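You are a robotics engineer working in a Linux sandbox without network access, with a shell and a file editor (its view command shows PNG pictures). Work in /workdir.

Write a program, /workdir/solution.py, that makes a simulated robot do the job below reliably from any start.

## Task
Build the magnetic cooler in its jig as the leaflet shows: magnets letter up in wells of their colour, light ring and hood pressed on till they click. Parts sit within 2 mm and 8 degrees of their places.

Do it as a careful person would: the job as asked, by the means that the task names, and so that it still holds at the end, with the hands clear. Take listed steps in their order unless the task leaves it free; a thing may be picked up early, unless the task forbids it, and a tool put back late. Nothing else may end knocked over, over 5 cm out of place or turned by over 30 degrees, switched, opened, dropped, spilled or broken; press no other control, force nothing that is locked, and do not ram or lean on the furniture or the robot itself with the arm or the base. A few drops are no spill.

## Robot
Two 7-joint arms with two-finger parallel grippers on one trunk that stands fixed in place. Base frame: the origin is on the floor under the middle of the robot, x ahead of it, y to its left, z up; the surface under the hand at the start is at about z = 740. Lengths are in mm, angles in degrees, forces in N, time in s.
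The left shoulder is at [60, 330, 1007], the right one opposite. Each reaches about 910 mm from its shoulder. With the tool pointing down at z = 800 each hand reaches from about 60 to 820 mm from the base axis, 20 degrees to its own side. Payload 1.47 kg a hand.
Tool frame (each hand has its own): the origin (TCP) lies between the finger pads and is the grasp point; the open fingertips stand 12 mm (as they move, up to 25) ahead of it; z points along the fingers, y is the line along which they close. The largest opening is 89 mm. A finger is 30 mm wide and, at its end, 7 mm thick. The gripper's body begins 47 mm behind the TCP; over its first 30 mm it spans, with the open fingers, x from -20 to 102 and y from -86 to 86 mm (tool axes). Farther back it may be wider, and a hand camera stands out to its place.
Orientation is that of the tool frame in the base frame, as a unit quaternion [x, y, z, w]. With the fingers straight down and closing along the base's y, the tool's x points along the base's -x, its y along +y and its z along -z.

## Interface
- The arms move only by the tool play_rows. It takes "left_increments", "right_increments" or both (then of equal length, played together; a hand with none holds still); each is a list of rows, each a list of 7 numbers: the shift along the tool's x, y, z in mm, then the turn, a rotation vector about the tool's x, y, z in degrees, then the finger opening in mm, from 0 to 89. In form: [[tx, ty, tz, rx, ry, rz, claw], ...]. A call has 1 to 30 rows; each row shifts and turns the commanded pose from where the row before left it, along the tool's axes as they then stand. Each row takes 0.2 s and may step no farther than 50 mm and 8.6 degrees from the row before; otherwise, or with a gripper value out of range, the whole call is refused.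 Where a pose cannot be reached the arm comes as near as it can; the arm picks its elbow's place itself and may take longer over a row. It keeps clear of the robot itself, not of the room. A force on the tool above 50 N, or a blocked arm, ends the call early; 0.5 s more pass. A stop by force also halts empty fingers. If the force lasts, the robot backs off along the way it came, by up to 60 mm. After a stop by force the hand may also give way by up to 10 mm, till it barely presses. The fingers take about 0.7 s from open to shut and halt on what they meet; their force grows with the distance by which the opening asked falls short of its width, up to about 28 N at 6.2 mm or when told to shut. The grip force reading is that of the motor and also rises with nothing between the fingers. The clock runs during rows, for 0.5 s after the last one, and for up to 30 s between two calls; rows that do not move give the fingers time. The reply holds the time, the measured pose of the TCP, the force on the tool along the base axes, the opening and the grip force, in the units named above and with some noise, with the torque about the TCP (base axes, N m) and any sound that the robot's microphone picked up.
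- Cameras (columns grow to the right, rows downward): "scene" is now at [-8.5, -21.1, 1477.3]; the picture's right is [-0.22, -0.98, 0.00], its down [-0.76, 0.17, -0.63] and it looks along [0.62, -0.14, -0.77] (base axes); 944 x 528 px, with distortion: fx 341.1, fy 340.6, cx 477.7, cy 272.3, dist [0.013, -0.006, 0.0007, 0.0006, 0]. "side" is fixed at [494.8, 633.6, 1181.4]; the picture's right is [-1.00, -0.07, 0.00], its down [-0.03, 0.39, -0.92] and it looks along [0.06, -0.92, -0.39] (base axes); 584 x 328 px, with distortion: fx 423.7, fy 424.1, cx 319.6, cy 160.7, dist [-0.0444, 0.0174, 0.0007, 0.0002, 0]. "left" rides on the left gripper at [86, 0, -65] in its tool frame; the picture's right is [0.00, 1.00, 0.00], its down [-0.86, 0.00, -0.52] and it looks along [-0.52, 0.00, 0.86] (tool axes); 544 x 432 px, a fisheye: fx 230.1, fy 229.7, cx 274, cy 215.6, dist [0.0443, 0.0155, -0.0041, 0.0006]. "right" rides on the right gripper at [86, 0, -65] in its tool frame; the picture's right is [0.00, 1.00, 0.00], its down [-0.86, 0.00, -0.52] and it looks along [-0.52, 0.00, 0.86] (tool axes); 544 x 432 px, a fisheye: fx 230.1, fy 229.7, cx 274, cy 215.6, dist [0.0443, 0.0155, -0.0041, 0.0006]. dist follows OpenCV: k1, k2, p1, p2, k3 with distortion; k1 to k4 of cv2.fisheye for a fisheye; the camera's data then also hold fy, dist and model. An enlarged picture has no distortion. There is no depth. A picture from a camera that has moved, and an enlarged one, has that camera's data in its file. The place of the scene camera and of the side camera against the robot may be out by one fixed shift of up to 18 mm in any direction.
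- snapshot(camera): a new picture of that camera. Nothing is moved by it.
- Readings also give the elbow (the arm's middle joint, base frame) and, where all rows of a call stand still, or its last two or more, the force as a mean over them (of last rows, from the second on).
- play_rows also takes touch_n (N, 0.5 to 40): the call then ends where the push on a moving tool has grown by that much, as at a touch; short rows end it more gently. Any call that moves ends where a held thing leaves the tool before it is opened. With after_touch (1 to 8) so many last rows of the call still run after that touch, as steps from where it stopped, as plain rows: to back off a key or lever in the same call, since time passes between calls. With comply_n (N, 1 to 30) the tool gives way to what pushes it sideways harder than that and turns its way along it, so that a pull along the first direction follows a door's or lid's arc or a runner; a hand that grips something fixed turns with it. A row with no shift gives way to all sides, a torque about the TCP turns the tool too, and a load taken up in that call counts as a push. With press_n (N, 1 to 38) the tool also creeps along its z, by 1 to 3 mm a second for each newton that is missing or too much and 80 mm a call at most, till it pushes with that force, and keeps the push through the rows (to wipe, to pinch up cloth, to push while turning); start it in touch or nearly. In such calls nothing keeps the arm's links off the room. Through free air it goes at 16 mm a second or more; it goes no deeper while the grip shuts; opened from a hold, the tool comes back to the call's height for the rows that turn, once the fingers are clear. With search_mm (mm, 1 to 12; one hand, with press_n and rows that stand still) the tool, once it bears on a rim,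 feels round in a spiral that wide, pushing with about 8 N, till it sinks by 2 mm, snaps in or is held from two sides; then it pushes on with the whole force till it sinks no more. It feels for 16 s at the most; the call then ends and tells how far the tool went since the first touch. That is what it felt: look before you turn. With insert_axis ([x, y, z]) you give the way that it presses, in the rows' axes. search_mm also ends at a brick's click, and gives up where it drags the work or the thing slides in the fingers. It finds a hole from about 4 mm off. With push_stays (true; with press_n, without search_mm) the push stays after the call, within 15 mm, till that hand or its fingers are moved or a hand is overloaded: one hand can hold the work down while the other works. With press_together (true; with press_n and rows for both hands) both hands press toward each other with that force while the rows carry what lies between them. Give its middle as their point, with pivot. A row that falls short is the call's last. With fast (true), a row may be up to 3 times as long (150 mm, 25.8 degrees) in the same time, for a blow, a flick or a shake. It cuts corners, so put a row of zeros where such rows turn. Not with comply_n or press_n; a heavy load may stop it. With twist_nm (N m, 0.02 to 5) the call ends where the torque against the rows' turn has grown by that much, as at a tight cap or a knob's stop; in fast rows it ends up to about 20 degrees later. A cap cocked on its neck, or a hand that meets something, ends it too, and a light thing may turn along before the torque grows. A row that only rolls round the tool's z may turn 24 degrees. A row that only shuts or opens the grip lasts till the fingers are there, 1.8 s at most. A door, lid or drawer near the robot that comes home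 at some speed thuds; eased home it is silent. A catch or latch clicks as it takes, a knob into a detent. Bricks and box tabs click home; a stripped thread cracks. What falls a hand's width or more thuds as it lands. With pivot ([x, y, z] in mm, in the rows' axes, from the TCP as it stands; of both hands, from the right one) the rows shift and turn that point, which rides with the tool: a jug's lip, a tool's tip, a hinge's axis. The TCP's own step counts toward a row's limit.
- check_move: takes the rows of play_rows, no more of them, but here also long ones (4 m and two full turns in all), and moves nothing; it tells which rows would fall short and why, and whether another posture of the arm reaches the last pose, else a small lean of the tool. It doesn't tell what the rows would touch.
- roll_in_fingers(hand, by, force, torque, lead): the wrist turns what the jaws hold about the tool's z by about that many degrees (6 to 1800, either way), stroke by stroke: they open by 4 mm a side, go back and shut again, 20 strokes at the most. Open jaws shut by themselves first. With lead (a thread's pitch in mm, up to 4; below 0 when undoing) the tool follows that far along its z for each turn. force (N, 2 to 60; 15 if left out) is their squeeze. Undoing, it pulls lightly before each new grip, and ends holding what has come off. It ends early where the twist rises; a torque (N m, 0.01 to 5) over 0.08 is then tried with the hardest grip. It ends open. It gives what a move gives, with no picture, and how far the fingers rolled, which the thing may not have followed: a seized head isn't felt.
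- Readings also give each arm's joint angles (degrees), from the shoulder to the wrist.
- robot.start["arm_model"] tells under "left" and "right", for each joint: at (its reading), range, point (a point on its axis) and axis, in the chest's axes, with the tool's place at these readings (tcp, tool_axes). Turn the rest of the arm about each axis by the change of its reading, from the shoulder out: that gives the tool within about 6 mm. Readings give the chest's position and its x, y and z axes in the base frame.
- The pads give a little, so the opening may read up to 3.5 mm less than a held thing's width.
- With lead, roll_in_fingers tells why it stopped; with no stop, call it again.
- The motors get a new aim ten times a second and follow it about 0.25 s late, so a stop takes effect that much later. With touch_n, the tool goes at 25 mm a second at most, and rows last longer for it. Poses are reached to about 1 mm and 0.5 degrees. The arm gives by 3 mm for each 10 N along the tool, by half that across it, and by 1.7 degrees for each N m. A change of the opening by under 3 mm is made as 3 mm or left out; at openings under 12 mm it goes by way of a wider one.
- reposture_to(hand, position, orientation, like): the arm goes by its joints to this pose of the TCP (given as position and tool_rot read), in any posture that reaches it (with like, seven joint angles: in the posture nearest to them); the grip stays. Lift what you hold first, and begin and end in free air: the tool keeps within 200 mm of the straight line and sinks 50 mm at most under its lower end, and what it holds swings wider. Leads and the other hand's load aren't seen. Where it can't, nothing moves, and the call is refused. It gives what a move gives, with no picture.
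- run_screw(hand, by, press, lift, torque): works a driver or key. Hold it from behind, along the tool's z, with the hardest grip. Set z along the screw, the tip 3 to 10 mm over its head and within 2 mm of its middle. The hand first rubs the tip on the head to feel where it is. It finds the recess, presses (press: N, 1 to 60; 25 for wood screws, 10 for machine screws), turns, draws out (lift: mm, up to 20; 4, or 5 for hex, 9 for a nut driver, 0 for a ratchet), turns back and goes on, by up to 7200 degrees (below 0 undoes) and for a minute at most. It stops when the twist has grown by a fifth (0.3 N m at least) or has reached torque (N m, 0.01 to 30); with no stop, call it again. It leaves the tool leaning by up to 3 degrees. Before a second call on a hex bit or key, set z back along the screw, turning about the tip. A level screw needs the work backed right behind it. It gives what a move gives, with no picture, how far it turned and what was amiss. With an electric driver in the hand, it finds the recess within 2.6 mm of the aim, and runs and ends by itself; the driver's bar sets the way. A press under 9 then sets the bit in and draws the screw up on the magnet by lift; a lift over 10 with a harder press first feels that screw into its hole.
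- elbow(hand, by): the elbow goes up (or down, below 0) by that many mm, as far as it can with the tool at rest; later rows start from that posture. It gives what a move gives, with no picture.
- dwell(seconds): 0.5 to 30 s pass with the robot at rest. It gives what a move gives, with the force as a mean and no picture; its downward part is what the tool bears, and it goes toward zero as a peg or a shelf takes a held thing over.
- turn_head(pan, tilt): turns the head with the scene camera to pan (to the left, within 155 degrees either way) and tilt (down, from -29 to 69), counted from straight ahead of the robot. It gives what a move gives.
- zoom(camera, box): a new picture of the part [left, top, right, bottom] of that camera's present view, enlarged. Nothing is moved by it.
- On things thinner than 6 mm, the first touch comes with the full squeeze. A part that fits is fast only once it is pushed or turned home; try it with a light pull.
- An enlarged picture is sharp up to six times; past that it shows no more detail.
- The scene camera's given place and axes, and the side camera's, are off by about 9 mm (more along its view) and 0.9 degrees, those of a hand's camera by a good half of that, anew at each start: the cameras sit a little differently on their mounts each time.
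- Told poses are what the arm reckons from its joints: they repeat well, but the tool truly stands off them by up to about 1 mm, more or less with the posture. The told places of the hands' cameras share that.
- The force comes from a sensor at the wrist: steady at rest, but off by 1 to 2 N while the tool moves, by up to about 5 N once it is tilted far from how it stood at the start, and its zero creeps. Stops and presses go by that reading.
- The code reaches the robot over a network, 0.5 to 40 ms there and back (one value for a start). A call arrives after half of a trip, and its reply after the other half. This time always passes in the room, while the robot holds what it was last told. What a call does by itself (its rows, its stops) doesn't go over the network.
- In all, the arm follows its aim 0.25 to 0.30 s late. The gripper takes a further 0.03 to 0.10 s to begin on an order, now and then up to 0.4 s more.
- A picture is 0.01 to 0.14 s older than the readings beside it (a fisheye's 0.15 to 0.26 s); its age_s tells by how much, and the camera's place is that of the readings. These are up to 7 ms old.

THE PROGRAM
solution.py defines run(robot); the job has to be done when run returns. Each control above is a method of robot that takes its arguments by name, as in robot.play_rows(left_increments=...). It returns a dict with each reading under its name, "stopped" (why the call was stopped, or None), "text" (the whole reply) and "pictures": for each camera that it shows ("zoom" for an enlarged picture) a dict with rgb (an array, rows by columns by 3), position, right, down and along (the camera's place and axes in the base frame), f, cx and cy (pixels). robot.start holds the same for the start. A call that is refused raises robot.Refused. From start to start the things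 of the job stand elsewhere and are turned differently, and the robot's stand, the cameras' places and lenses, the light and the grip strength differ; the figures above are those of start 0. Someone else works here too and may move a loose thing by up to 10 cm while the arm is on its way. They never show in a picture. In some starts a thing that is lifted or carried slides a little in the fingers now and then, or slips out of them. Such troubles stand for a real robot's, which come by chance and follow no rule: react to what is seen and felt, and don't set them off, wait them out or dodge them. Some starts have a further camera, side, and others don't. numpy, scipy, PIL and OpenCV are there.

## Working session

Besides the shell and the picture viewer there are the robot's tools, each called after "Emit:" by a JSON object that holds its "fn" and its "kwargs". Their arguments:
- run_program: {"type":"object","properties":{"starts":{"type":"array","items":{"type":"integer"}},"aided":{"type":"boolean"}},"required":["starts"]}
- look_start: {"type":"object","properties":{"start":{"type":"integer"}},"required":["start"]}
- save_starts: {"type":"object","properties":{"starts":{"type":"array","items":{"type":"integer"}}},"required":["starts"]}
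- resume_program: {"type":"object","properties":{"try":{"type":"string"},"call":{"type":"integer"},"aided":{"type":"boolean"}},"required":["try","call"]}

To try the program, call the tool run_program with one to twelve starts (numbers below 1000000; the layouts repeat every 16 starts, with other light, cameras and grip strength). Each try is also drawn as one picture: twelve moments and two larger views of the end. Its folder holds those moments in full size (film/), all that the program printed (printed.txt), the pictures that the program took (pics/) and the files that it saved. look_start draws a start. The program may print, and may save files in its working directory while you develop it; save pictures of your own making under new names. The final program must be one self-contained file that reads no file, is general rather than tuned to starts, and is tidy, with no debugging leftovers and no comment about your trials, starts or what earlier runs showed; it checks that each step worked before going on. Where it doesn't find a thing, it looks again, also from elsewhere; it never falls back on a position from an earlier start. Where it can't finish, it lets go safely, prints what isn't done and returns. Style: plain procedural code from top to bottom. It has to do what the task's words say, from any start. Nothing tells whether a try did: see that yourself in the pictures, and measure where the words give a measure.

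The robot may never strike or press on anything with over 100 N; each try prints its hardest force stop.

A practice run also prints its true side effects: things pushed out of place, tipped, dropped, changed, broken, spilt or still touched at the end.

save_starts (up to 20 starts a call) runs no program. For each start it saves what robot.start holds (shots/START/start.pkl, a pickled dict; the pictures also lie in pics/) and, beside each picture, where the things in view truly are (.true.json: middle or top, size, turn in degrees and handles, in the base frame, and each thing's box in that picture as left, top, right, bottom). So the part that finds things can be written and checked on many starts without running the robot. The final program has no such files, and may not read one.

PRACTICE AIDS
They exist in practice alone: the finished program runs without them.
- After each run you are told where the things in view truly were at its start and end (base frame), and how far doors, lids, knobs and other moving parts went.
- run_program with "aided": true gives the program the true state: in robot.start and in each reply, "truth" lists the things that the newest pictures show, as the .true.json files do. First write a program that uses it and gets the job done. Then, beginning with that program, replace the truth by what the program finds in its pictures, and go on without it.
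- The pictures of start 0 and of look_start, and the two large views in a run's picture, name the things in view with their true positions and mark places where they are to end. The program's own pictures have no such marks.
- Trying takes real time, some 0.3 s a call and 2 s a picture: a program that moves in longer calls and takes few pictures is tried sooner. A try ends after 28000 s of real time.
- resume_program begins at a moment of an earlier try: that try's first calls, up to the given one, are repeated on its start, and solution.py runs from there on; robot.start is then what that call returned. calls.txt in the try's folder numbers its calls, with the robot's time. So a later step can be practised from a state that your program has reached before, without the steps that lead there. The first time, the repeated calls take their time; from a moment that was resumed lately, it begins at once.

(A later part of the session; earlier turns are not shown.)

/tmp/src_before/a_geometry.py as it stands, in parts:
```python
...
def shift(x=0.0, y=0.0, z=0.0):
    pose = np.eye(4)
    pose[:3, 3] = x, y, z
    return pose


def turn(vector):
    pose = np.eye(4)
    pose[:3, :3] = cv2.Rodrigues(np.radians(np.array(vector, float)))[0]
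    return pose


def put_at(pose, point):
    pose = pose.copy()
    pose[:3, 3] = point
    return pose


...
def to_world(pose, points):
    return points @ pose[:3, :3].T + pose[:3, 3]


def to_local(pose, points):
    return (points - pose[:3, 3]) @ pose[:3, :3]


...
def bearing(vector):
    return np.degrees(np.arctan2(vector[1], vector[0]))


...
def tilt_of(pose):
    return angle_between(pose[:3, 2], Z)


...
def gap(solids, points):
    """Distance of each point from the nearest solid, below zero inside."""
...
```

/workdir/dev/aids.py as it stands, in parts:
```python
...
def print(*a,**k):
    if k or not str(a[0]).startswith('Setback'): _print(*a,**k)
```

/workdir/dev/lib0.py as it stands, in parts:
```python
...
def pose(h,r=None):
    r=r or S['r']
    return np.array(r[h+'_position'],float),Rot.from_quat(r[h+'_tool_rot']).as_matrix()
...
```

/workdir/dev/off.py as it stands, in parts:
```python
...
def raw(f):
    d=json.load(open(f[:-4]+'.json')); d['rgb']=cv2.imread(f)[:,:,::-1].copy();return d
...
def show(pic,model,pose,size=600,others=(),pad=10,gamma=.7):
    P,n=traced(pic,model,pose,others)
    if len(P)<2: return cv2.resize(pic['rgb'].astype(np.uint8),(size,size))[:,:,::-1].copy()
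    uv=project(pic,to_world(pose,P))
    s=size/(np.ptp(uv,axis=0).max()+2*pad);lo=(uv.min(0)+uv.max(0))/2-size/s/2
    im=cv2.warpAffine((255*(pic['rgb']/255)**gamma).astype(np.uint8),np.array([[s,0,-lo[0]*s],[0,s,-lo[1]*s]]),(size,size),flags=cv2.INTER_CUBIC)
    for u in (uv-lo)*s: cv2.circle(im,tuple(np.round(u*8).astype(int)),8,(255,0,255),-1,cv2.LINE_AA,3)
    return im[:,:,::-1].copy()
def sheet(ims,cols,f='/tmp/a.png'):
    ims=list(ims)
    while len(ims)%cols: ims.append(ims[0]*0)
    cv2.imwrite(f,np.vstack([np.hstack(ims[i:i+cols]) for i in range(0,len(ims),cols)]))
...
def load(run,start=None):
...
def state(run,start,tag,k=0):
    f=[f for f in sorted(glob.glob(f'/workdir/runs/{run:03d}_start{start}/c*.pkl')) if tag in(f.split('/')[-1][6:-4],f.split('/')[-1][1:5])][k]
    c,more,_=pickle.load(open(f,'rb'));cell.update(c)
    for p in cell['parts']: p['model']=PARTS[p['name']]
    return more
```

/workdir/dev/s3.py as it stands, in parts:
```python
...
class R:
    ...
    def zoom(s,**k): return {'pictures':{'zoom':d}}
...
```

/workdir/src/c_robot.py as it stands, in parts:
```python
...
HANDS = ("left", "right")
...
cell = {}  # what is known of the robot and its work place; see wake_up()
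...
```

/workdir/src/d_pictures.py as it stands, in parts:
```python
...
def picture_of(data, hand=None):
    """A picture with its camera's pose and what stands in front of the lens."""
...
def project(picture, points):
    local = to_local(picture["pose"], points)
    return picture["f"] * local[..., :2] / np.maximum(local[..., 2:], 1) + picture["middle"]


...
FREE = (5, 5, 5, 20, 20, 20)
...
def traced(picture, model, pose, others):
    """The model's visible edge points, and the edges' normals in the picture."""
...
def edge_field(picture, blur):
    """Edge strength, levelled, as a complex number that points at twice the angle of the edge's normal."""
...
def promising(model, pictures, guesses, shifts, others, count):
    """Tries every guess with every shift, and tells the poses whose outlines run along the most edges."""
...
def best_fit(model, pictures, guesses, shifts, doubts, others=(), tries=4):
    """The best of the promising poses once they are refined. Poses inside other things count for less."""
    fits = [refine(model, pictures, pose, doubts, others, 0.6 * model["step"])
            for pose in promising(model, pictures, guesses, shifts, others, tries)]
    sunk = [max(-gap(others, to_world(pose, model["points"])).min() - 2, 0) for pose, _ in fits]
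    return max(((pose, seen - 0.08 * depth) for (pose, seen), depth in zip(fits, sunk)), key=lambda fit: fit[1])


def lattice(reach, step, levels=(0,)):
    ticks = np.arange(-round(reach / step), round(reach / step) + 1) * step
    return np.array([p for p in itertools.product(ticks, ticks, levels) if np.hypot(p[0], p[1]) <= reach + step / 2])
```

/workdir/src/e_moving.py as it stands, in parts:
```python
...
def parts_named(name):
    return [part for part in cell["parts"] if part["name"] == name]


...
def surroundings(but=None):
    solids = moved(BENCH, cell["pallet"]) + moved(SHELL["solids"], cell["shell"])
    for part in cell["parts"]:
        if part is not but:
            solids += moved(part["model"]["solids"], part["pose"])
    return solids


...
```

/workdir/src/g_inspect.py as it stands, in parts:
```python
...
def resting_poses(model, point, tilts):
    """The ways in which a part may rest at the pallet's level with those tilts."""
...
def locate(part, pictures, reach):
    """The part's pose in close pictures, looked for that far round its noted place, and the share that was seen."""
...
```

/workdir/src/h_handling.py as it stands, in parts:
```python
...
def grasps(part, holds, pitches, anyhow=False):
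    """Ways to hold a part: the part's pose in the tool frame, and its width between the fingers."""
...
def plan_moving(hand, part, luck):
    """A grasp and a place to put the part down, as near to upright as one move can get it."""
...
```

View /tmp/a.png

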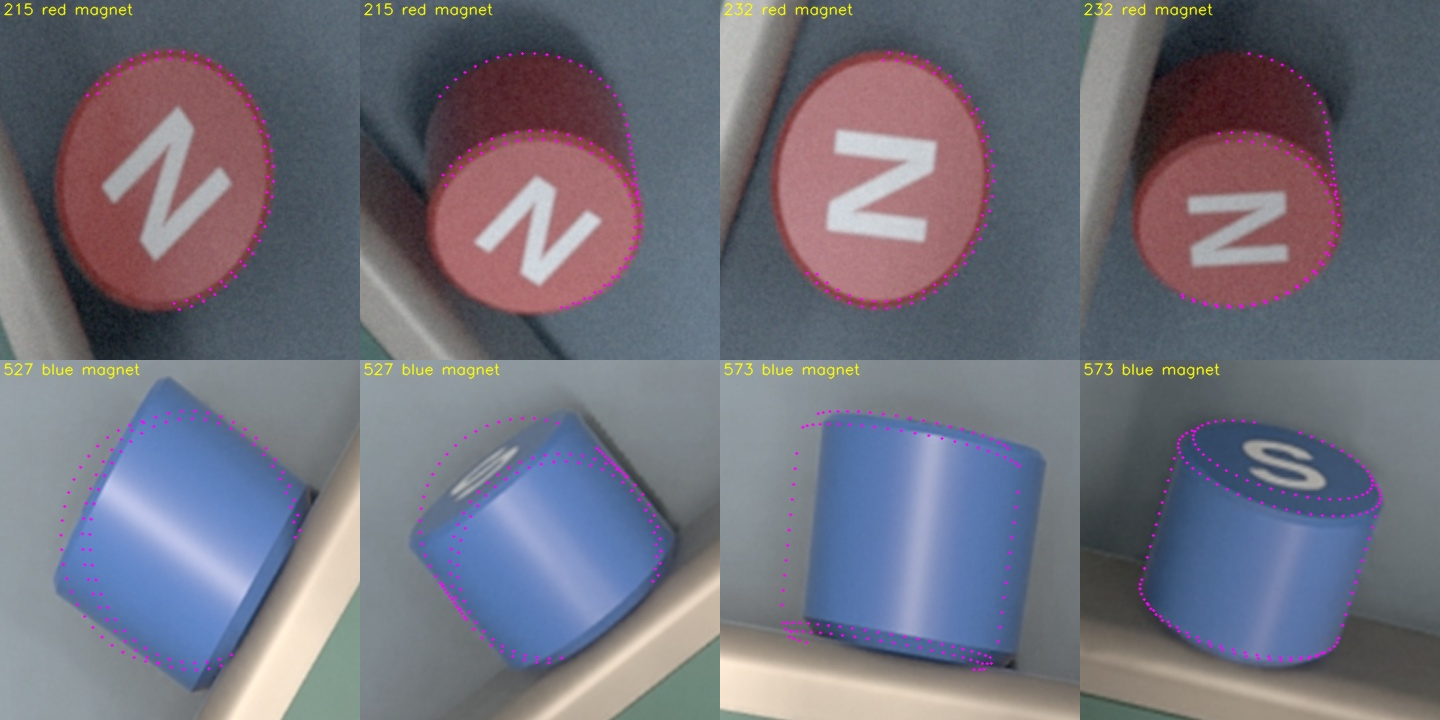

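```bash
cd /workdir && for d in runs/0{36,39,41,43}_start*; do echo -n "${d##*start}:"; grep " pallet " $d/log.txt | tail -1 | sed 's/\[.*\]//' | awk '{printf "%s,%s  ", $3, $4}'; done; echo; grep " pallet " runs/043_start2005/log.txt; cd dev; cat > v3.py <<'F'
exec(open('off.py').read())
L,pic=load(43,2000);state(43,2000,'blue_magnet',-4)
part=[p for p in parts_named('blue magnet') if not p['fitted']][0];print(part['pose'][:3,3],cell['pallet'][:3,3],bearing(cell['pallet'][:3,0]))
M=part['model'];O=surroundings(part)
for t,h in ((527.4,'right'),(572.6,'right'),(611.4,'left')):
    P=[pic(t-.05,h,k) for k in (-1,0)]
    g=shift(567.5,135.2,745.5)@turn(-90*X)
    for p in P:
        q,s=best_fit(M,[p],[g],lattice(3,.75,(-1,0,1)),(3,3,.3,5,5,5),O[2:]);print(t,q[:3,3],tilt_of(q),s,p['pose'][:3,3])
    q,s=best_fit(M,P,[g],lattice(3,.75,np.arange(-3,4)),FREE,O);print('  both',q[:3,3],tilt_of(q),s)
F
python3 v3.py; grep -n "^FREE\|^LEVEL\|^UPRIGHT" ../src/*.py
```

```text
146:0.42,0.28  153:0.51,0.02  158:0.31,-0.17  64:0.41,0.19  81:0.35,0.08  84:0.49,0.18  85:0.52,0.15  90:0.16,2.17  91:0.32,0.56  92:0.37,0.34  93:0.37,-0.42  95:0.62,0.25  1008:0.44,-0.07  1009:0.52,-0.13  1010:0.63,0.07  1011:0.36,-0.71  1014:0.36,0.11  1015:0.39,-0.3  1016:0.48,0.24  1018:0.44,0.31  1020:0.31,0.16  1021:0.39,0.07  1022:0.58,0.09  1023:0.35,0.87  1120:0.49,-0.2  1123:0.43,-0.16  1124:0.4,0.05  1125:0.45,-0.06  1129:0.44,0.18  1130:0.45,-0.11  1131:0.45,-0.31  1135:0.43,0.18  1139:0.52,-0.18  1140:0.58,0.09  1145:0.38,-0.4  1149:0.23,-0.53  2000:0.38,0.24  2005:0.23,1.21  2014:0.26,1.27  
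   4.2 pallet 0.07 [635.  40. 752.] 0.0
  15.1 pallet 0.23 [637.92  12.31 752.  ] 1.21
[568.82 128.79 755.82] [ 585.03 -180.04  750.82] 0.23683641899818736
527.4 [568.2  135.11 744.61] 90.62803488819145 0.7484301341946893 [570.75 130.48 899.07]
527.4 [568.17 135.24 744.43] 90.05716857335344 0.7079625875002127 [586.09 165.08 910.6 ]
  both [568.2  135.19 744.67] 90.3877440461585 0.7164315746581518
572.6 [568.13 135.24 744.58] 90.91087866167224 0.73770146017361 [568.66 131.53 898.27]
572.6 [567.05 134.64 744.12] 89.8527416392544 0.6778672950893919 [544.92 213.73 907.88]
  both [567.56 135.   744.43] 90.48560237321816 0.6806384509726684
611.4 [568.19 135.51 744.51] 87.84610636045403 0.7449130270554719 [569.6  123.4  880.21]
611.4 [567.87 135.24 744.64] 89.82758924489858 0.6177559454417824 [637.68 176.39 910.31]
  both [568.09 135.35 744.89] 89.42174189700751 0.6900332910429832
../src/d_pictures.py:69:FREE = (5, 5, 5, 20, 20, 20)
../src/d_pictures.py:70:UPRIGHT = (5, 5, 5, 0.001, 0.001, 20)
../src/d_pictures.py:71:LEVEL = (20, 20, 0.001, 0.001, 0.001, 5)
```

```bash
cd /workdir/dev; cat > v3.py <<'F'
exec(open('off.py').read())
L,pic=load(43,2000);state(43,2000,'blue_magnet',-4)
part=[p for p in parts_named('blue magnet') if not p['fitted']][0]
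M=part['model'];O=surroundings(part)
print([(p['name'],p['pose'][:3,3].round()) for p in cell['parts'] if not p['fitted']])
for t,h in ((527.4,'right'),):
    P=[pic(t-.05,h,k) for k in (-1,0)]
    q,s=locate(part,P,12);print(q[:3,3],tilt_of(q),s)
    G=resting_poses(M,part['pose'][:3,3],range(10,91,10));S=lattice(12,1,[-12,0,8])
    for SS in (S,S[gap(O,G[0][:3,3]+S)>0]):
        print(len(SS),[(q[:3,3].round().tolist(),round(tilt_of(q))) for q in promising(M,P,G,SS,O,4)])
F
python3 v3.py
```

```text
[('ring fan', array([ 721., -169.,  755.])), ('grille hood', array([ 403., -288.,  753.])), ('light ring', array([ 466., -119.,  757.])), ('heat sink', array([ 678., -472.,  761.])), ('blue magnet', array([569., 129., 756.])), ('copper block', array([646., 138., 745.])), ('cooling tile', array([656., -51., 753.]))]
[567.9  135.4  743.16] 11.827094813054469 0.3278194913076196
1467 [([568.0, 136.0, 745.0], 10), ([568.0, 135.0, 745.0], 10), ([569.0, 136.0, 745.0], 10), ([571.0, 135.0, 746.0], 30)]
1185 [([568.0, 136.0, 745.0], 10), ([568.0, 135.0, 745.0], 10), ([569.0, 136.0, 745.0], 10), ([571.0, 135.0, 746.0], 30)]
```

```bash
cd /workdir/dev; cat >> v3.py <<'F'
    G9=[g for g in G if tilt_of(g)>85]
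    print(len(G),len(G9),[(q[:3,3].round().tolist(),round(bearing(q[:3,2]))) for q in promising(M,P,G9,S,O,4)])
    true,s=best_fit(M,P,[shift(567.5,135.2,745.5)@turn(-90*X)],lattice(3,.75,np.arange(-3,4)),FREE,O);print(true[:3,3],bearing(true[:3,2]))
    def sc(pose,at):
        o=[]
        for p in P:
            f=edge_field(p,.45*p['f']/to_local(p['pose'],pose[:3,3])[2]);pts,n=traced(p,M,at,O)
            px=np.rint(project(p,to_world(pose,pts))).astype(int);o+=[len(pts),(f[px[:,1],px[:,0]]*(n@[1,-1j])**2).real.mean()]
        return np.array(o)
    print(sc(true,true),sc(true,put_at(true,[569,129,765])))
    for q in promising(M,P,G,S,O,1)+promising(M,P,G9,S,O,1): print(sc(q,q),sc(q,put_at(q,[569,129,765])))
F
python3 v3.py | tail -5; sed -n 40,70p ../src/d_pictures.py
```

```text
223 36 [([568.0, 136.0, 745.0], 0), ([568.0, 136.0, 745.0], 180), ([569.0, 136.0, 745.0], 170), ([568.0, 135.0, 745.0], -10)]
[568.2  135.19 744.67] 89.77976720664556
[133.     0.28 136.     0.31] [105.     0.27 151.     0.29]
[117.     0.27 141.     0.31] [127.     0.28 151.     0.32]
[ 97.     0.25 131.     0.26] [106.     0.29 133.     0.26]
def sample(image, pixels):
    pixels = np.clip(pixels, -9999, 9999).astype(np.float32)
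    return cv2.remap(image, pixels[..., 0], pixels[..., 1], cv2.INTER_LINEAR)


def in_frame(picture, pixels, border=3):
    return ((pixels > border) & (pixels < np.array(picture["rgb"].shape[1::-1]) - 1 - border)).all(-1)


def photograph(hand, point, radius):
    """An enlarged picture, from a hand's camera, of a ball of that radius round the point."""
    lens = cell["lens"][hand]
    local = to_local(measured(hand) @ cell["mount"][hand], point)
    half = max(radius * length(local) / local[2] ** 2, 0.2)
    sides = local[:2] / local[2] + half * np.array([[-1, 0], [0, -1], [1, 0], [0, 1]])
    angles = np.arctan(length(sides))
    bent = angles * np.polyval([*lens["dist"][::-1], 1], angles ** 2)
    pixels = lens["f"] * unit(sides) * bent[:, None] + [lens["cx"], lens["cy"]]
    size = np.array(np.shape(lens["rgb"])[1::-1])
    low = np.clip(np.floor([pixels[0, 0], pixels[1, 1]]), 0, size - 40)
    high = np.clip(np.ceil([pixels[2, 0], pixels[3, 1]]), low + 40, size)
    time.sleep(PICTURE_AGE)
    reply = cell["robot"].zoom(camera=hand, box=[int(value) for value in (*low, *high)])
    return picture_of(reply["pictures"]["zoom"], hand)


# ---------------------------------------------------------------- fitting models to pictures

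# How far a pose may be in doubt: in every way, as it stands upright, or as it does so at a known level.
FREE = (5, 5, 5, 20, 20, 20)
UPRIGHT = (5, 5, 5, 0.001, 0.001, 20)
```

```bash
cd /workdir/dev; cat > v4.py <<'F'
exec(open('off.py').read())
d='/workdir/runs/042_start2014'
calls=[l.split() for l in open(d+'/calls.txt')]
F=sorted(glob.glob(d+'/pics/*zoom.png'),key=lambda f:int(f.split('/')[-1].split('_')[0]))
starts=[];k=0;n=0
for c in calls:
    if c[-1]=='zoom': k+=1;n+=1
    else:
        if n==9: starts.append(k-9)
        n=0
state(43,2014,'cooling_tile',-1)
part=parts_named('cooling tile')[0];M=part['model'];O=surroundings(part);k=starts[4]
if __name__=='__main__':
  print(part['pose'][:3,3],cell['working'])
  ims=[]
  for h in HANDS:
    P=[picture_of(raw(f),h) for f in F[k-2:k]]
    q,s=locate(part,P,13);print(h,cell['o'],q[:3,3],s)
    if h=='right': ims+=[show(p,M,q,450,O,50) for p in P]
  ims+=[cv2.resize(cv2.imread(F[k-3]),(450,450))]
  sheet(ims,3)
F
python3 v4.py; grep "inspect.*tile" ../runs/043_start2014/log.txt
```

```text
[525.94 -79.45 776.48] right
left [9.4  0.18 0.7  0.85 0.65] [537.46 -79.37 765.06] 0.8515471328493913
right [0.86 0.   0.86 0.84] [525.33 -80.14 773.29] 0.0
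 757.7 inspect right cooling tile [0.46 0.94 0.94] [554.72  50.68 761.96] 0.0 
 792.5 inspect right cooling tile [2.63 0.66 0.66 0.66 0.7 ] [525.79 -79.15 775.39] 0.0 
```

View /tmp/a.png

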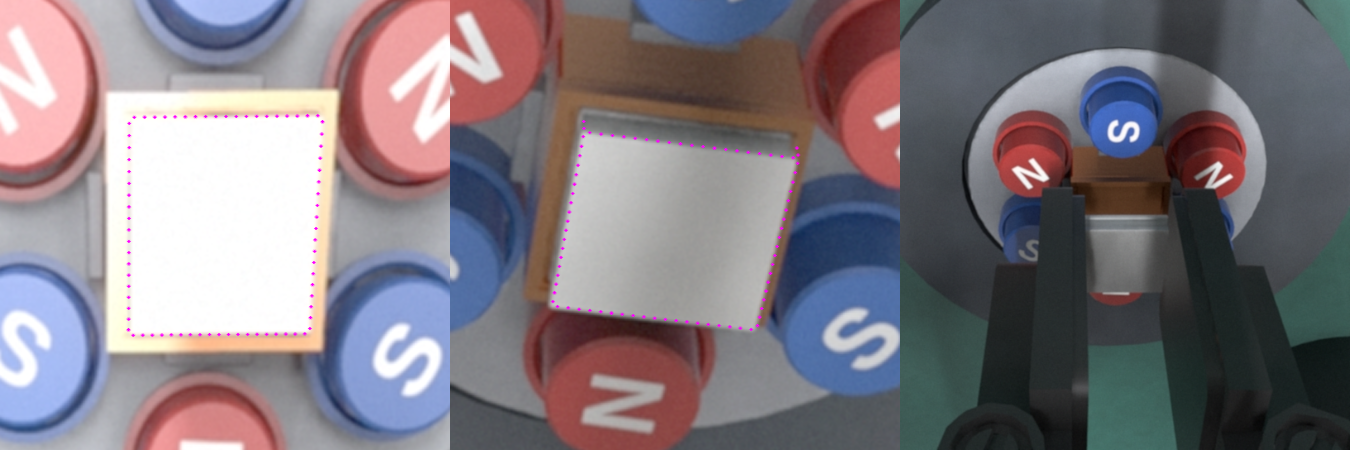

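```bash
cd /workdir; awk '{if($4==l){n++}else{if(l)printf "%s:%s*%d ", t, substr(l,1,1), n; n=1; t=$1}; l=$4}' runs/042_start2000/calls.txt | tr ' ' '\n' | awk -F: '$1>325 && $1<385' | tr '\n' ' '; cd dev; cat > v5.py <<'F'
exec(open('off.py').read())
d='/workdir/runs/042_start2000'
F=sorted(glob.glob(d+'/pics/*zoom.png'),key=lambda f:int(f.split('/')[-1].split('_')[0]))
state(43,2000,'blue_magnet',-4)
part=[p for p in parts_named('blue magnet') if not p['fitted']][0];M=part['model'];O=surroundings(part)
part['pose']=shift(557,-103,757)
P=[picture_of(raw(f),'right') for f in F[-3:]]
q,s=locate(part,P[-2:],12);print(cell['o'],q[:3,3],s,bearing(q[:3,2]))
sheet([show(p,M,q,300,O,50) for p in P],3)
can_follow=lambda *a:True
for pose in (q,q@turn(180*X)):
  part['pose']=pose
  for h in HANDS:
    G=list(grasps(part,[(0,0)],range(0,360,10),True));p=plan_moving(h,part,0)
    print(h,len(G),p and (p['grip'][:3,3],p['width']))
F
python3 v5.py
```

```text
326:p*2 328:z*1 329:p*3 332:z*1 333:p*1 334:z*1 335:p*2 337:z*1 338:p*3 341:z*1 342:p*2 344:z*1 345:p*2 347:z*1 348:p*3 351:z*1 352:p*2 354:z*1 355:p*2 357:z*1 358:p*5 363:z*1 364:p*1 365:z*1 366:p*5 371:z*1 372:p*2 374:z*1 375:p*2 377:z*1 378:p*3 381:z*1 382:p*1 383:z*1 384:p*2 [0. 0. 0. 0. 0.] [ 552.5  -105.25  754.5 ] 0.0 0.0
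left 216 (array([ 0.  ,  0.  , 20.62]), 12)
right 216 (array([ 0.  ,  0.  , 20.62]), 12)
left 216 (array([-12.  ,  -0.  ,  20.62]), 12)
right 216 (array([-12.  ,  -0.  ,  20.62]), 12)
```

```bash
cd /workdir && ls && ls dev src && wc -l src/* && cat src/a_geometry.py src/b_parts.py
```

```text
dev
log.txt
pics
runs
shots
solution.py
src
start0
dev:
a1.py
a2.py
aids.py
b.sh
c2.py
c3.py
cal1.py
cams.py
e1.py
e2.py
e3.py
e4.py
e5.py
e6.py
e7.py
e8.py
e9.py
e_tmp.py
f1.py
f10.py
f2.py
f3.py
f4.py
f5.py
f6.py
f7.py
f8.py
f9.py
final.sh
geo.py
go.py
go3.py
i1.py
i2.py
ins.sh
lg.sh
lib0.py
m1.py
m14.npy
m2.npy
m2.py
m3.py
m4.py
m5.py
meas.py
mont.py
off.py
p1.py
r1.py
res.py
s1.py
s2.py
s3.py
s4.py
s5.py
s6.py
s7.py
s8.py
sm.sh
sub.py
t1.py
t2.py
t3.py
t4.py
v1.py
v2.py
v3.py
v4.py
v5.py
w1.py

src:
a_geometry.py
b_parts.py
c_robot.py
d_pictures.py
e_moving.py
f_finding.py
g_inspect.py
h_handling.py
i_run.py
  217 src/a_geometry.py
   86 src/b_parts.py
  212 src/c_robot.py
  196 src/d_pictures.py
  111 src/e_moving.py
  173 src/f_finding.py
  228 src/g_inspect.py
  309 src/h_handling.py
  183 src/i_run.py
 1715 total
"""Builds the magnetic cooler in its jig, in the order of the leaflet.

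Lengths are in mm, angles in degrees and forces in N. A pose is a 4 x 4 matrix in the base frame.
Every part is modelled from tubes and boxes. The same model is fitted to the edges in the hand
cameras' pictures and is used to keep the fingers clear.
"""
import contextlib
import functools
import itertools
import time

import cv2
import numpy as np
from scipy.optimize import least_squares
from scipy.spatial.distance import cdist
from scipy.spatial.transform import Rotation


# ---------------------------------------------------------------- poses

X, Y, Z = np.eye(3)


def shift(x=0.0, y=0.0, z=0.0):
    pose = np.eye(4)
    pose[:3, 3] = x, y, z
    return pose


def turn(vector):
    pose = np.eye(4)
    pose[:3, :3] = cv2.Rodrigues(np.radians(np.array(vector, float)))[0]
    return pose


def put_at(pose, point):
    pose = pose.copy()
    pose[:3, 3] = point
    return pose


def inverse(pose):
    back = np.eye(4)
    back[:3, :3] = pose[:3, :3].T
    back[:3, 3] = -pose[:3, 3] @ pose[:3, :3]
    return back


def to_world(pose, points):
    return points @ pose[:3, :3].T + pose[:3, 3]


def to_local(pose, points):
    return (points - pose[:3, 3]) @ pose[:3, :3]


def nudged(pose, change):
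    """The pose shifted by change[:3] and turned about its own origin by change[3:], in base axes."""
    return put_at(turn(change[3:6]) @ pose, pose[:3, 3] + change[:3])


def difference(pose, origin):
    """The change that nudges origin onto pose."""
    vector = Rotation.from_matrix(pose[:3, :3] @ origin[:3, :3].T).as_rotvec(degrees=True)
    return np.r_[pose[:3, 3] - origin[:3, 3], vector]


def length(vectors):
    return np.linalg.norm(vectors, axis=-1)


def unit(vectors):
    return vectors / np.maximum(length(vectors), 1e-9)[..., None]


def angle_between(a, b):
    return np.degrees(np.arccos(np.clip(unit(a) @ unit(b), -1, 1)))


def bearing(vector):
    return np.degrees(np.arctan2(vector[1], vector[0]))


def heading(angle):
    return np.array([np.cos(np.radians(angle)), np.sin(np.radians(angle)), 0])


def wrapped(angle, period=360):
    return (angle + period / 2) % period - period / 2


def swing(a, b):
    """The shortest turn, as a rotation vector, that takes direction a to direction b."""
    axis = np.cross(a, b)
    return unit(axis if length(axis) > 1e-9 else np.cross(a, [0.6, 0.8, 0])) * angle_between(a, b)


def tilt_of(pose):
    return angle_between(pose[:3, 2], Z)


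# ---------------------------------------------------------------- solids

def tube(inner, outer, low, high, middle=(0, 0), seen=True):
    return dict(round=True, inner=inner, half=np.array([outer, outer, (high - low) / 2]), seen=seen,
                pose=shift(middle[0], middle[1], (low + high) / 2))


def box(xs, ys, zs, yaw=0, seen=True):
    low, high = np.array([xs, ys, zs], float).T
    return dict(round=False, half=(high - low) / 2, seen=seen, pose=turn(yaw * Z) @ shift(*(low + high) / 2))


def square(half, low, high):
    return box((-half, half), (-half, half), (low, high))


def fence(inner, outer, half_length, low, high):
    return [box((inner, outer), (-half_length, half_length), (low, high), yaw) for yaw in (0, 90, 180, 270)]


def moved(solids, pose):
    return [dict(solid, pose=pose @ solid["pose"]) for solid in solids]


def gap(solids, points):
    """Distance of each point from the nearest solid, below zero inside."""
    least = np.full(points.shape[:-1], np.inf)
    for solid in solids:
        local = to_local(solid["pose"], points)
        beyond = np.abs(local) - solid["half"]
        if solid["round"]:
            radius = length(local[..., :2])
            beyond[..., 0] = radius - solid["half"][0]
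            beyond[..., 1] = solid["inner"] - radius if solid["inner"] else -1e6
        least = np.minimum(least, length(np.maximum(beyond, 0)) + np.minimum(beyond.max(-1), 0))
    return least


def hidden(solids, points, eye):
    """Whether a solid stands between each point and the eye."""
    rays = unit(eye - points) + 1e-9
    reach = length(eye - points)
    blocked = np.zeros(len(points), bool)
    for solid in solids:
        start, way = to_local(solid["pose"], points), rays @ solid["pose"][:3, :3]
        half = solid["half"] - 0.03
        middle, spread = -start / way, half / np.abs(way)
        if solid["round"]:
            flat = way[:, 0] ** 2 + way[:, 1] ** 2
            nearest = -(start[:, 0] * way[:, 0] + start[:, 1] * way[:, 1]) / flat
            miss = start[:, 0] ** 2 + start[:, 1] ** 2 - flat * nearest ** 2
            middle[:, :2] = nearest[:, None]
            spread[:, :2] = np.sqrt(np.maximum(half[0] ** 2 - miss, 0) / flat)[:, None]
        enter = np.maximum((middle - spread).max(1), 0)
        leave = np.minimum((middle + spread).min(1), reach)
        hit = enter < leave
        if solid["round"] and solid["inner"]:
            widest = miss + flat * np.maximum((enter - nearest) ** 2, (leave - nearest) ** 2)
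            hit &= widest > (solid["inner"] + 0.03) ** 2
        blocked |= hit
    return blocked


def box_edges(solid, solids, spacing):
    """Points along those edges of a box that are edges of the whole body too, with their directions."""
    half, rows = solid["half"], []
    for (a, b, c), u, v in itertools.product(((X, Y, Z), (Y, Z, X), (Z, X, Y)), (-1, 1), (-1, 1)):
        count = int(2 * half @ c / spacing + 0.3)
        rows += [(half * (u * a + v * b + ((2 * i + 1) / count - 1) * c), a, b, c) for i in range(count)]
    points, a, b, c = (np.array(rows) @ solid["pose"][:3, :3].T).transpose(1, 0, 2)
    points = points + solid["pose"][:3, 3]
    filled = sum(gap(solids, points + 0.05 * (u * a + v * b)) < 0 for u in (-1, 1) for v in (-1, 1))
    return np.hstack([points, c])[filled % 2 == 1]


def circle_edge(radius, level, middle, spacing):
    angles = np.linspace(0, 360, max(12, int(2 * np.pi * radius / spacing)), endpoint=False)
    return np.array([[*(middle + radius * heading(angle) + level * Z), *heading(angle + 90)] for angle in angles])


def square_edge(half, level, spacing):
    steps = np.linspace(-half, half, int(2 * half / spacing) + 2)[1:-1]
    return np.array([[*(half * heading(angle) + step * heading(angle + 90) + level * Z), *heading(angle + 90)]
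                     for angle in range(0, 360, 90) for step in steps])


def body(solids, height, spacing, circles=(), squares=(), **facts):
    """A model made of solids, with further edges as circles (radius, level[, middle]) and squares (half width, level).

    Its origin lies at half its height.
    """
    edges = [box_edges(solid, solids, spacing) for solid in solids if solid["seen"] and not solid["round"]]
    edges += [circle_edge(radius, level, sum(middle), spacing) for radius, level, *middle in circles]
    edges = np.concatenate(edges + [square_edge(half, level, spacing) for half, level in squares])
    return dict(solids=moved(solids, shift(z=-height / 2)), points=edges[:, :3] - height / 2 * Z, tangents=edges[:, 3:],
                height=height, spacing=spacing, **facts)


def outline(model, pose, eye, others=()):
    """The edges and contours of a model that show from the eye, in the model's own frame."""
    near = to_local(pose, eye)
    points, tangents = [model["points"]], [model["tangents"]]
    for solid in model["solids"]:
        radius, _, half = solid["half"]
        away = near - solid["pose"][:3, 3]
        if solid["round"] and solid["seen"] and half > 2 and length(away[:2]) > radius + 0.2 * abs(away[2]):
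            levels = np.arange(1 - half, half - 0.5, model["spacing"])[:, None] * Z
            for side in (-1, 1):
                angle = bearing(away) + side * np.degrees(np.arccos(radius / length(away[:2])))
                points.append(solid["pose"][:3, 3] + radius * heading(angle) + levels)
                tangents.append(np.tile(Z, (len(levels), 1)))
    points, tangents = np.concatenate(points), np.concatenate(tangents)
    shown = ~hidden(model["solids"], points, near) & (np.abs((unit(near - points) * tangents).sum(1)) < 0.97)
    shown[shown] = ~hidden(others, to_world(pose, points[shown]), eye)
    return points[shown], tangents[shown]



# ---------------------------------------------------------------- the parts

TABLE_LEVEL = 740.0
PALLET_THICKNESS = 12.0
JIG_HEIGHT = 12.0
POST_HEIGHT = 8.0
WELLS = np.array([19 * heading(angle) for angle in range(0, 360, 60)])

# From the middle of the pallet's top, x away from the robot.
PALLET = body([box((-160, 160), (-310, 310), (-PALLET_THICKNESS, -0.1)),
               box((-158, 158), (-308, 308), (-1, 0))], 0, 8.0)
BENCH = [*PALLET["solids"], box((-900, 900), (-900, 900), (-99, -PALLET_THICKNESS))]
NEXT_WORK_PLACE = box((-220, 500), (368, 900), (-PALLET_THICKNESS, 125))
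SHELL_PLACE = shift(40, 0, JIG_HEIGHT) @ turn(-90 * Z)
# The low rings and the post on the pallet, on which nothing is to be put down.
MAGNET_SEATS = [box((-100, -10), (130, 260), (0, 1)), tube(0, 6, 0, POST_HEIGHT, (70, 130))]

# The shell in its jig, from the shell's floor.
SHELL = body(
    [tube(0, 50, -JIG_HEIGHT, 0, seen=False), *fence(9.3, 10.8, 4, 0, 4),
     *[tube(6.3, 7.6, 0, 3.5, well) for well in WELLS], *[tube(6.8, 7.6, 3.5, 4, well) for well in WELLS]], 0, 1.5,
    circles=[(29.95, 0),
             *[(*circle, well) for well in WELLS for circle in ((7.62, 4), (6.3, 3.5), (7.62, 0), (6.3, 0))]],
    step=1.0)

# The parts, in the leaflet's order. Each is told by its solids and edges, and by these facts.
# To find it:
#   step     the step of the search in pictures
#   shows    the share of its outline that a good picture shows
#   hue      its colour; see tinge()
#   looks    the turn after which it looks the same, 0 for any turn
#   marks    where only marks tell its top from its foot, how far they reach from the middle
# To hold it:
#   width    between the fingers
#   band     the middle of what the fingers bear on, above its foot
#   holds    the ways to hold it for fitting: its offset along the tool's x, and the fingertips' level above its foot
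# To fit it:
#   seat     the level of its foot above the shell's floor
#   rim      how much higher it stands if it misses its seat
#   caught   the height below which its seat has it
#   drops    how far it has yet to go when the fingers meet its neighbours
#   feels    how far to feel round for its seat
#   keyed    the turn after which it fits again
#   pressed  the fingertips' opening and level as they press it till it clicks
MAGNET = body(
    [tube(0, 6, 0.7, 9.65), tube(0, 5.3, 0, 10, seen=False)], 10, 0.7,
    circles=[(5.65, 10), (6, 9.65), (6, 0.7), (5.3, 0)],
    step=1.0, shows=0.8, looks=0, marks=3.4, width=12, band=5, holds=[(0, 4.9), (12.5, 4.9), (-12.5, 4.9)],
    seat=0, rim=4, caught=2, feels=[0.8])
PARTS = {
    "red magnet": dict(MAGNET, hue=0, count=3),
    "blue magnet": dict(MAGNET, hue=120, count=3),
    "copper block": body(
        [square(9, 0.3, 10), *[dict(wall, seen=False) for wall in fence(8.05, 9, 9, 9.9, 11.5)]], 11.5, 1.0,
        squares=[(9, 9.8), (9, 11.5), (8.05, 11.5), (7.75, 10)],
        step=1.2, shows=0.66, hue=312, looks=90, marks=7.9, width=18, band=5.75, holds=[(0, 7.6)],
        seat=0, rim=4, caught=3.05, drops=2.4, feels=[1.0, 1.6]),
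    "cooling tile": body(
        [square(7.5, 0.35, 3.9)], 4, 0.8,
        step=1.0, shows=0.85, looks=90, width=15, band=2, holds=[(0, 0.6)],
        seat=10, rim=1.5, caught=1.15, drops=0.9, feels=[0.8]),
    "light ring": body(
        [tube(26.85, 30, 1, 8), tube(27.7, 30, 0, 1), tube(25.9, 28.1, 8, 11.2), tube(25.9, 27.25, 11.2, 12)], 12, 2.5,
        circles=[(25.9, 12), (27.25, 12), (28.1, 11.2), (28.1, 8), (30.05, 8), (30.05, 0), (26.85, 1), (25.9, 8)],
        step=1.6, shows=0.63, looks=0, width=60, band=4, holds=[(0, 2.2)],
        seat=-0.5, rim=4.5, caught=2.9, feels=[1.5], pressed=(56, 8)),
    "heat sink": body(
        [tube(0, 22, 2.5, 4.4), tube(0, 7, 4.4, 13.2, seen=False), tube(0, 2, 13.2, 20), *fence(7.8, 11, 11, 0, 2.5),
         *[box((7, 22), (-0.5, 0.5), (4.4, 12.5), yaw) for yaw in range(0, 360, 15)]], 21, 3.0,
        circles=[(22.05, 2.65), (21.9, 4.4), (6.75, 13.45), (2.02, 20), (1, 21)],
        step=1.6, shows=0.68, looks=15, width=44, band=7.5, holds=[(0, 3.0)],
        seat=11.5, rim=2.5, caught=0.8, feels=[0.9, 1.5], keyed=90),
    "ring fan": body(
        [tube(20.6, 22, 0, 8), tube(2.25, 9, 0, 8, seen=False), tube(9, 20.6, 1, 7, seen=False)], 8, 1.5,
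        circles=[(22, 8), (22, 0), (20.6, 8), (9, 8), (2.25, 8)],
        step=1.6, shows=0.9, hue=283, looks=0, width=44, band=4, holds=[(0, 1.5)],
        seat=25, rim=7.5, caught=3, feels=[1.2, 2.2]),
    "grille hood": body(
        [tube(26.4, 30, 0, 28), tube(0, 6.8, 26, 28), *[tube(r, r + 1.95, 26, 28) for r in (10.5, 15.5, 20.5)],
         *[box((6.8, 26.4), (-1, 1), (26, 28), yaw) for yaw in range(0, 360, 60)]], 28, 3.0,
        circles=[(30, 0)] + [(r, 28) for r in (6.8, 10.5, 12.45, 15.5, 17.45, 20.5, 22.45, 26.4, 30)],
        step=1.6, shows=0.76, looks=60, width=60, band=14, holds=[(0, 9.0)],
        seat=8.7, rim=4, caught=2.7, feels=[1.5], pressed=(18, 28)),
}
```

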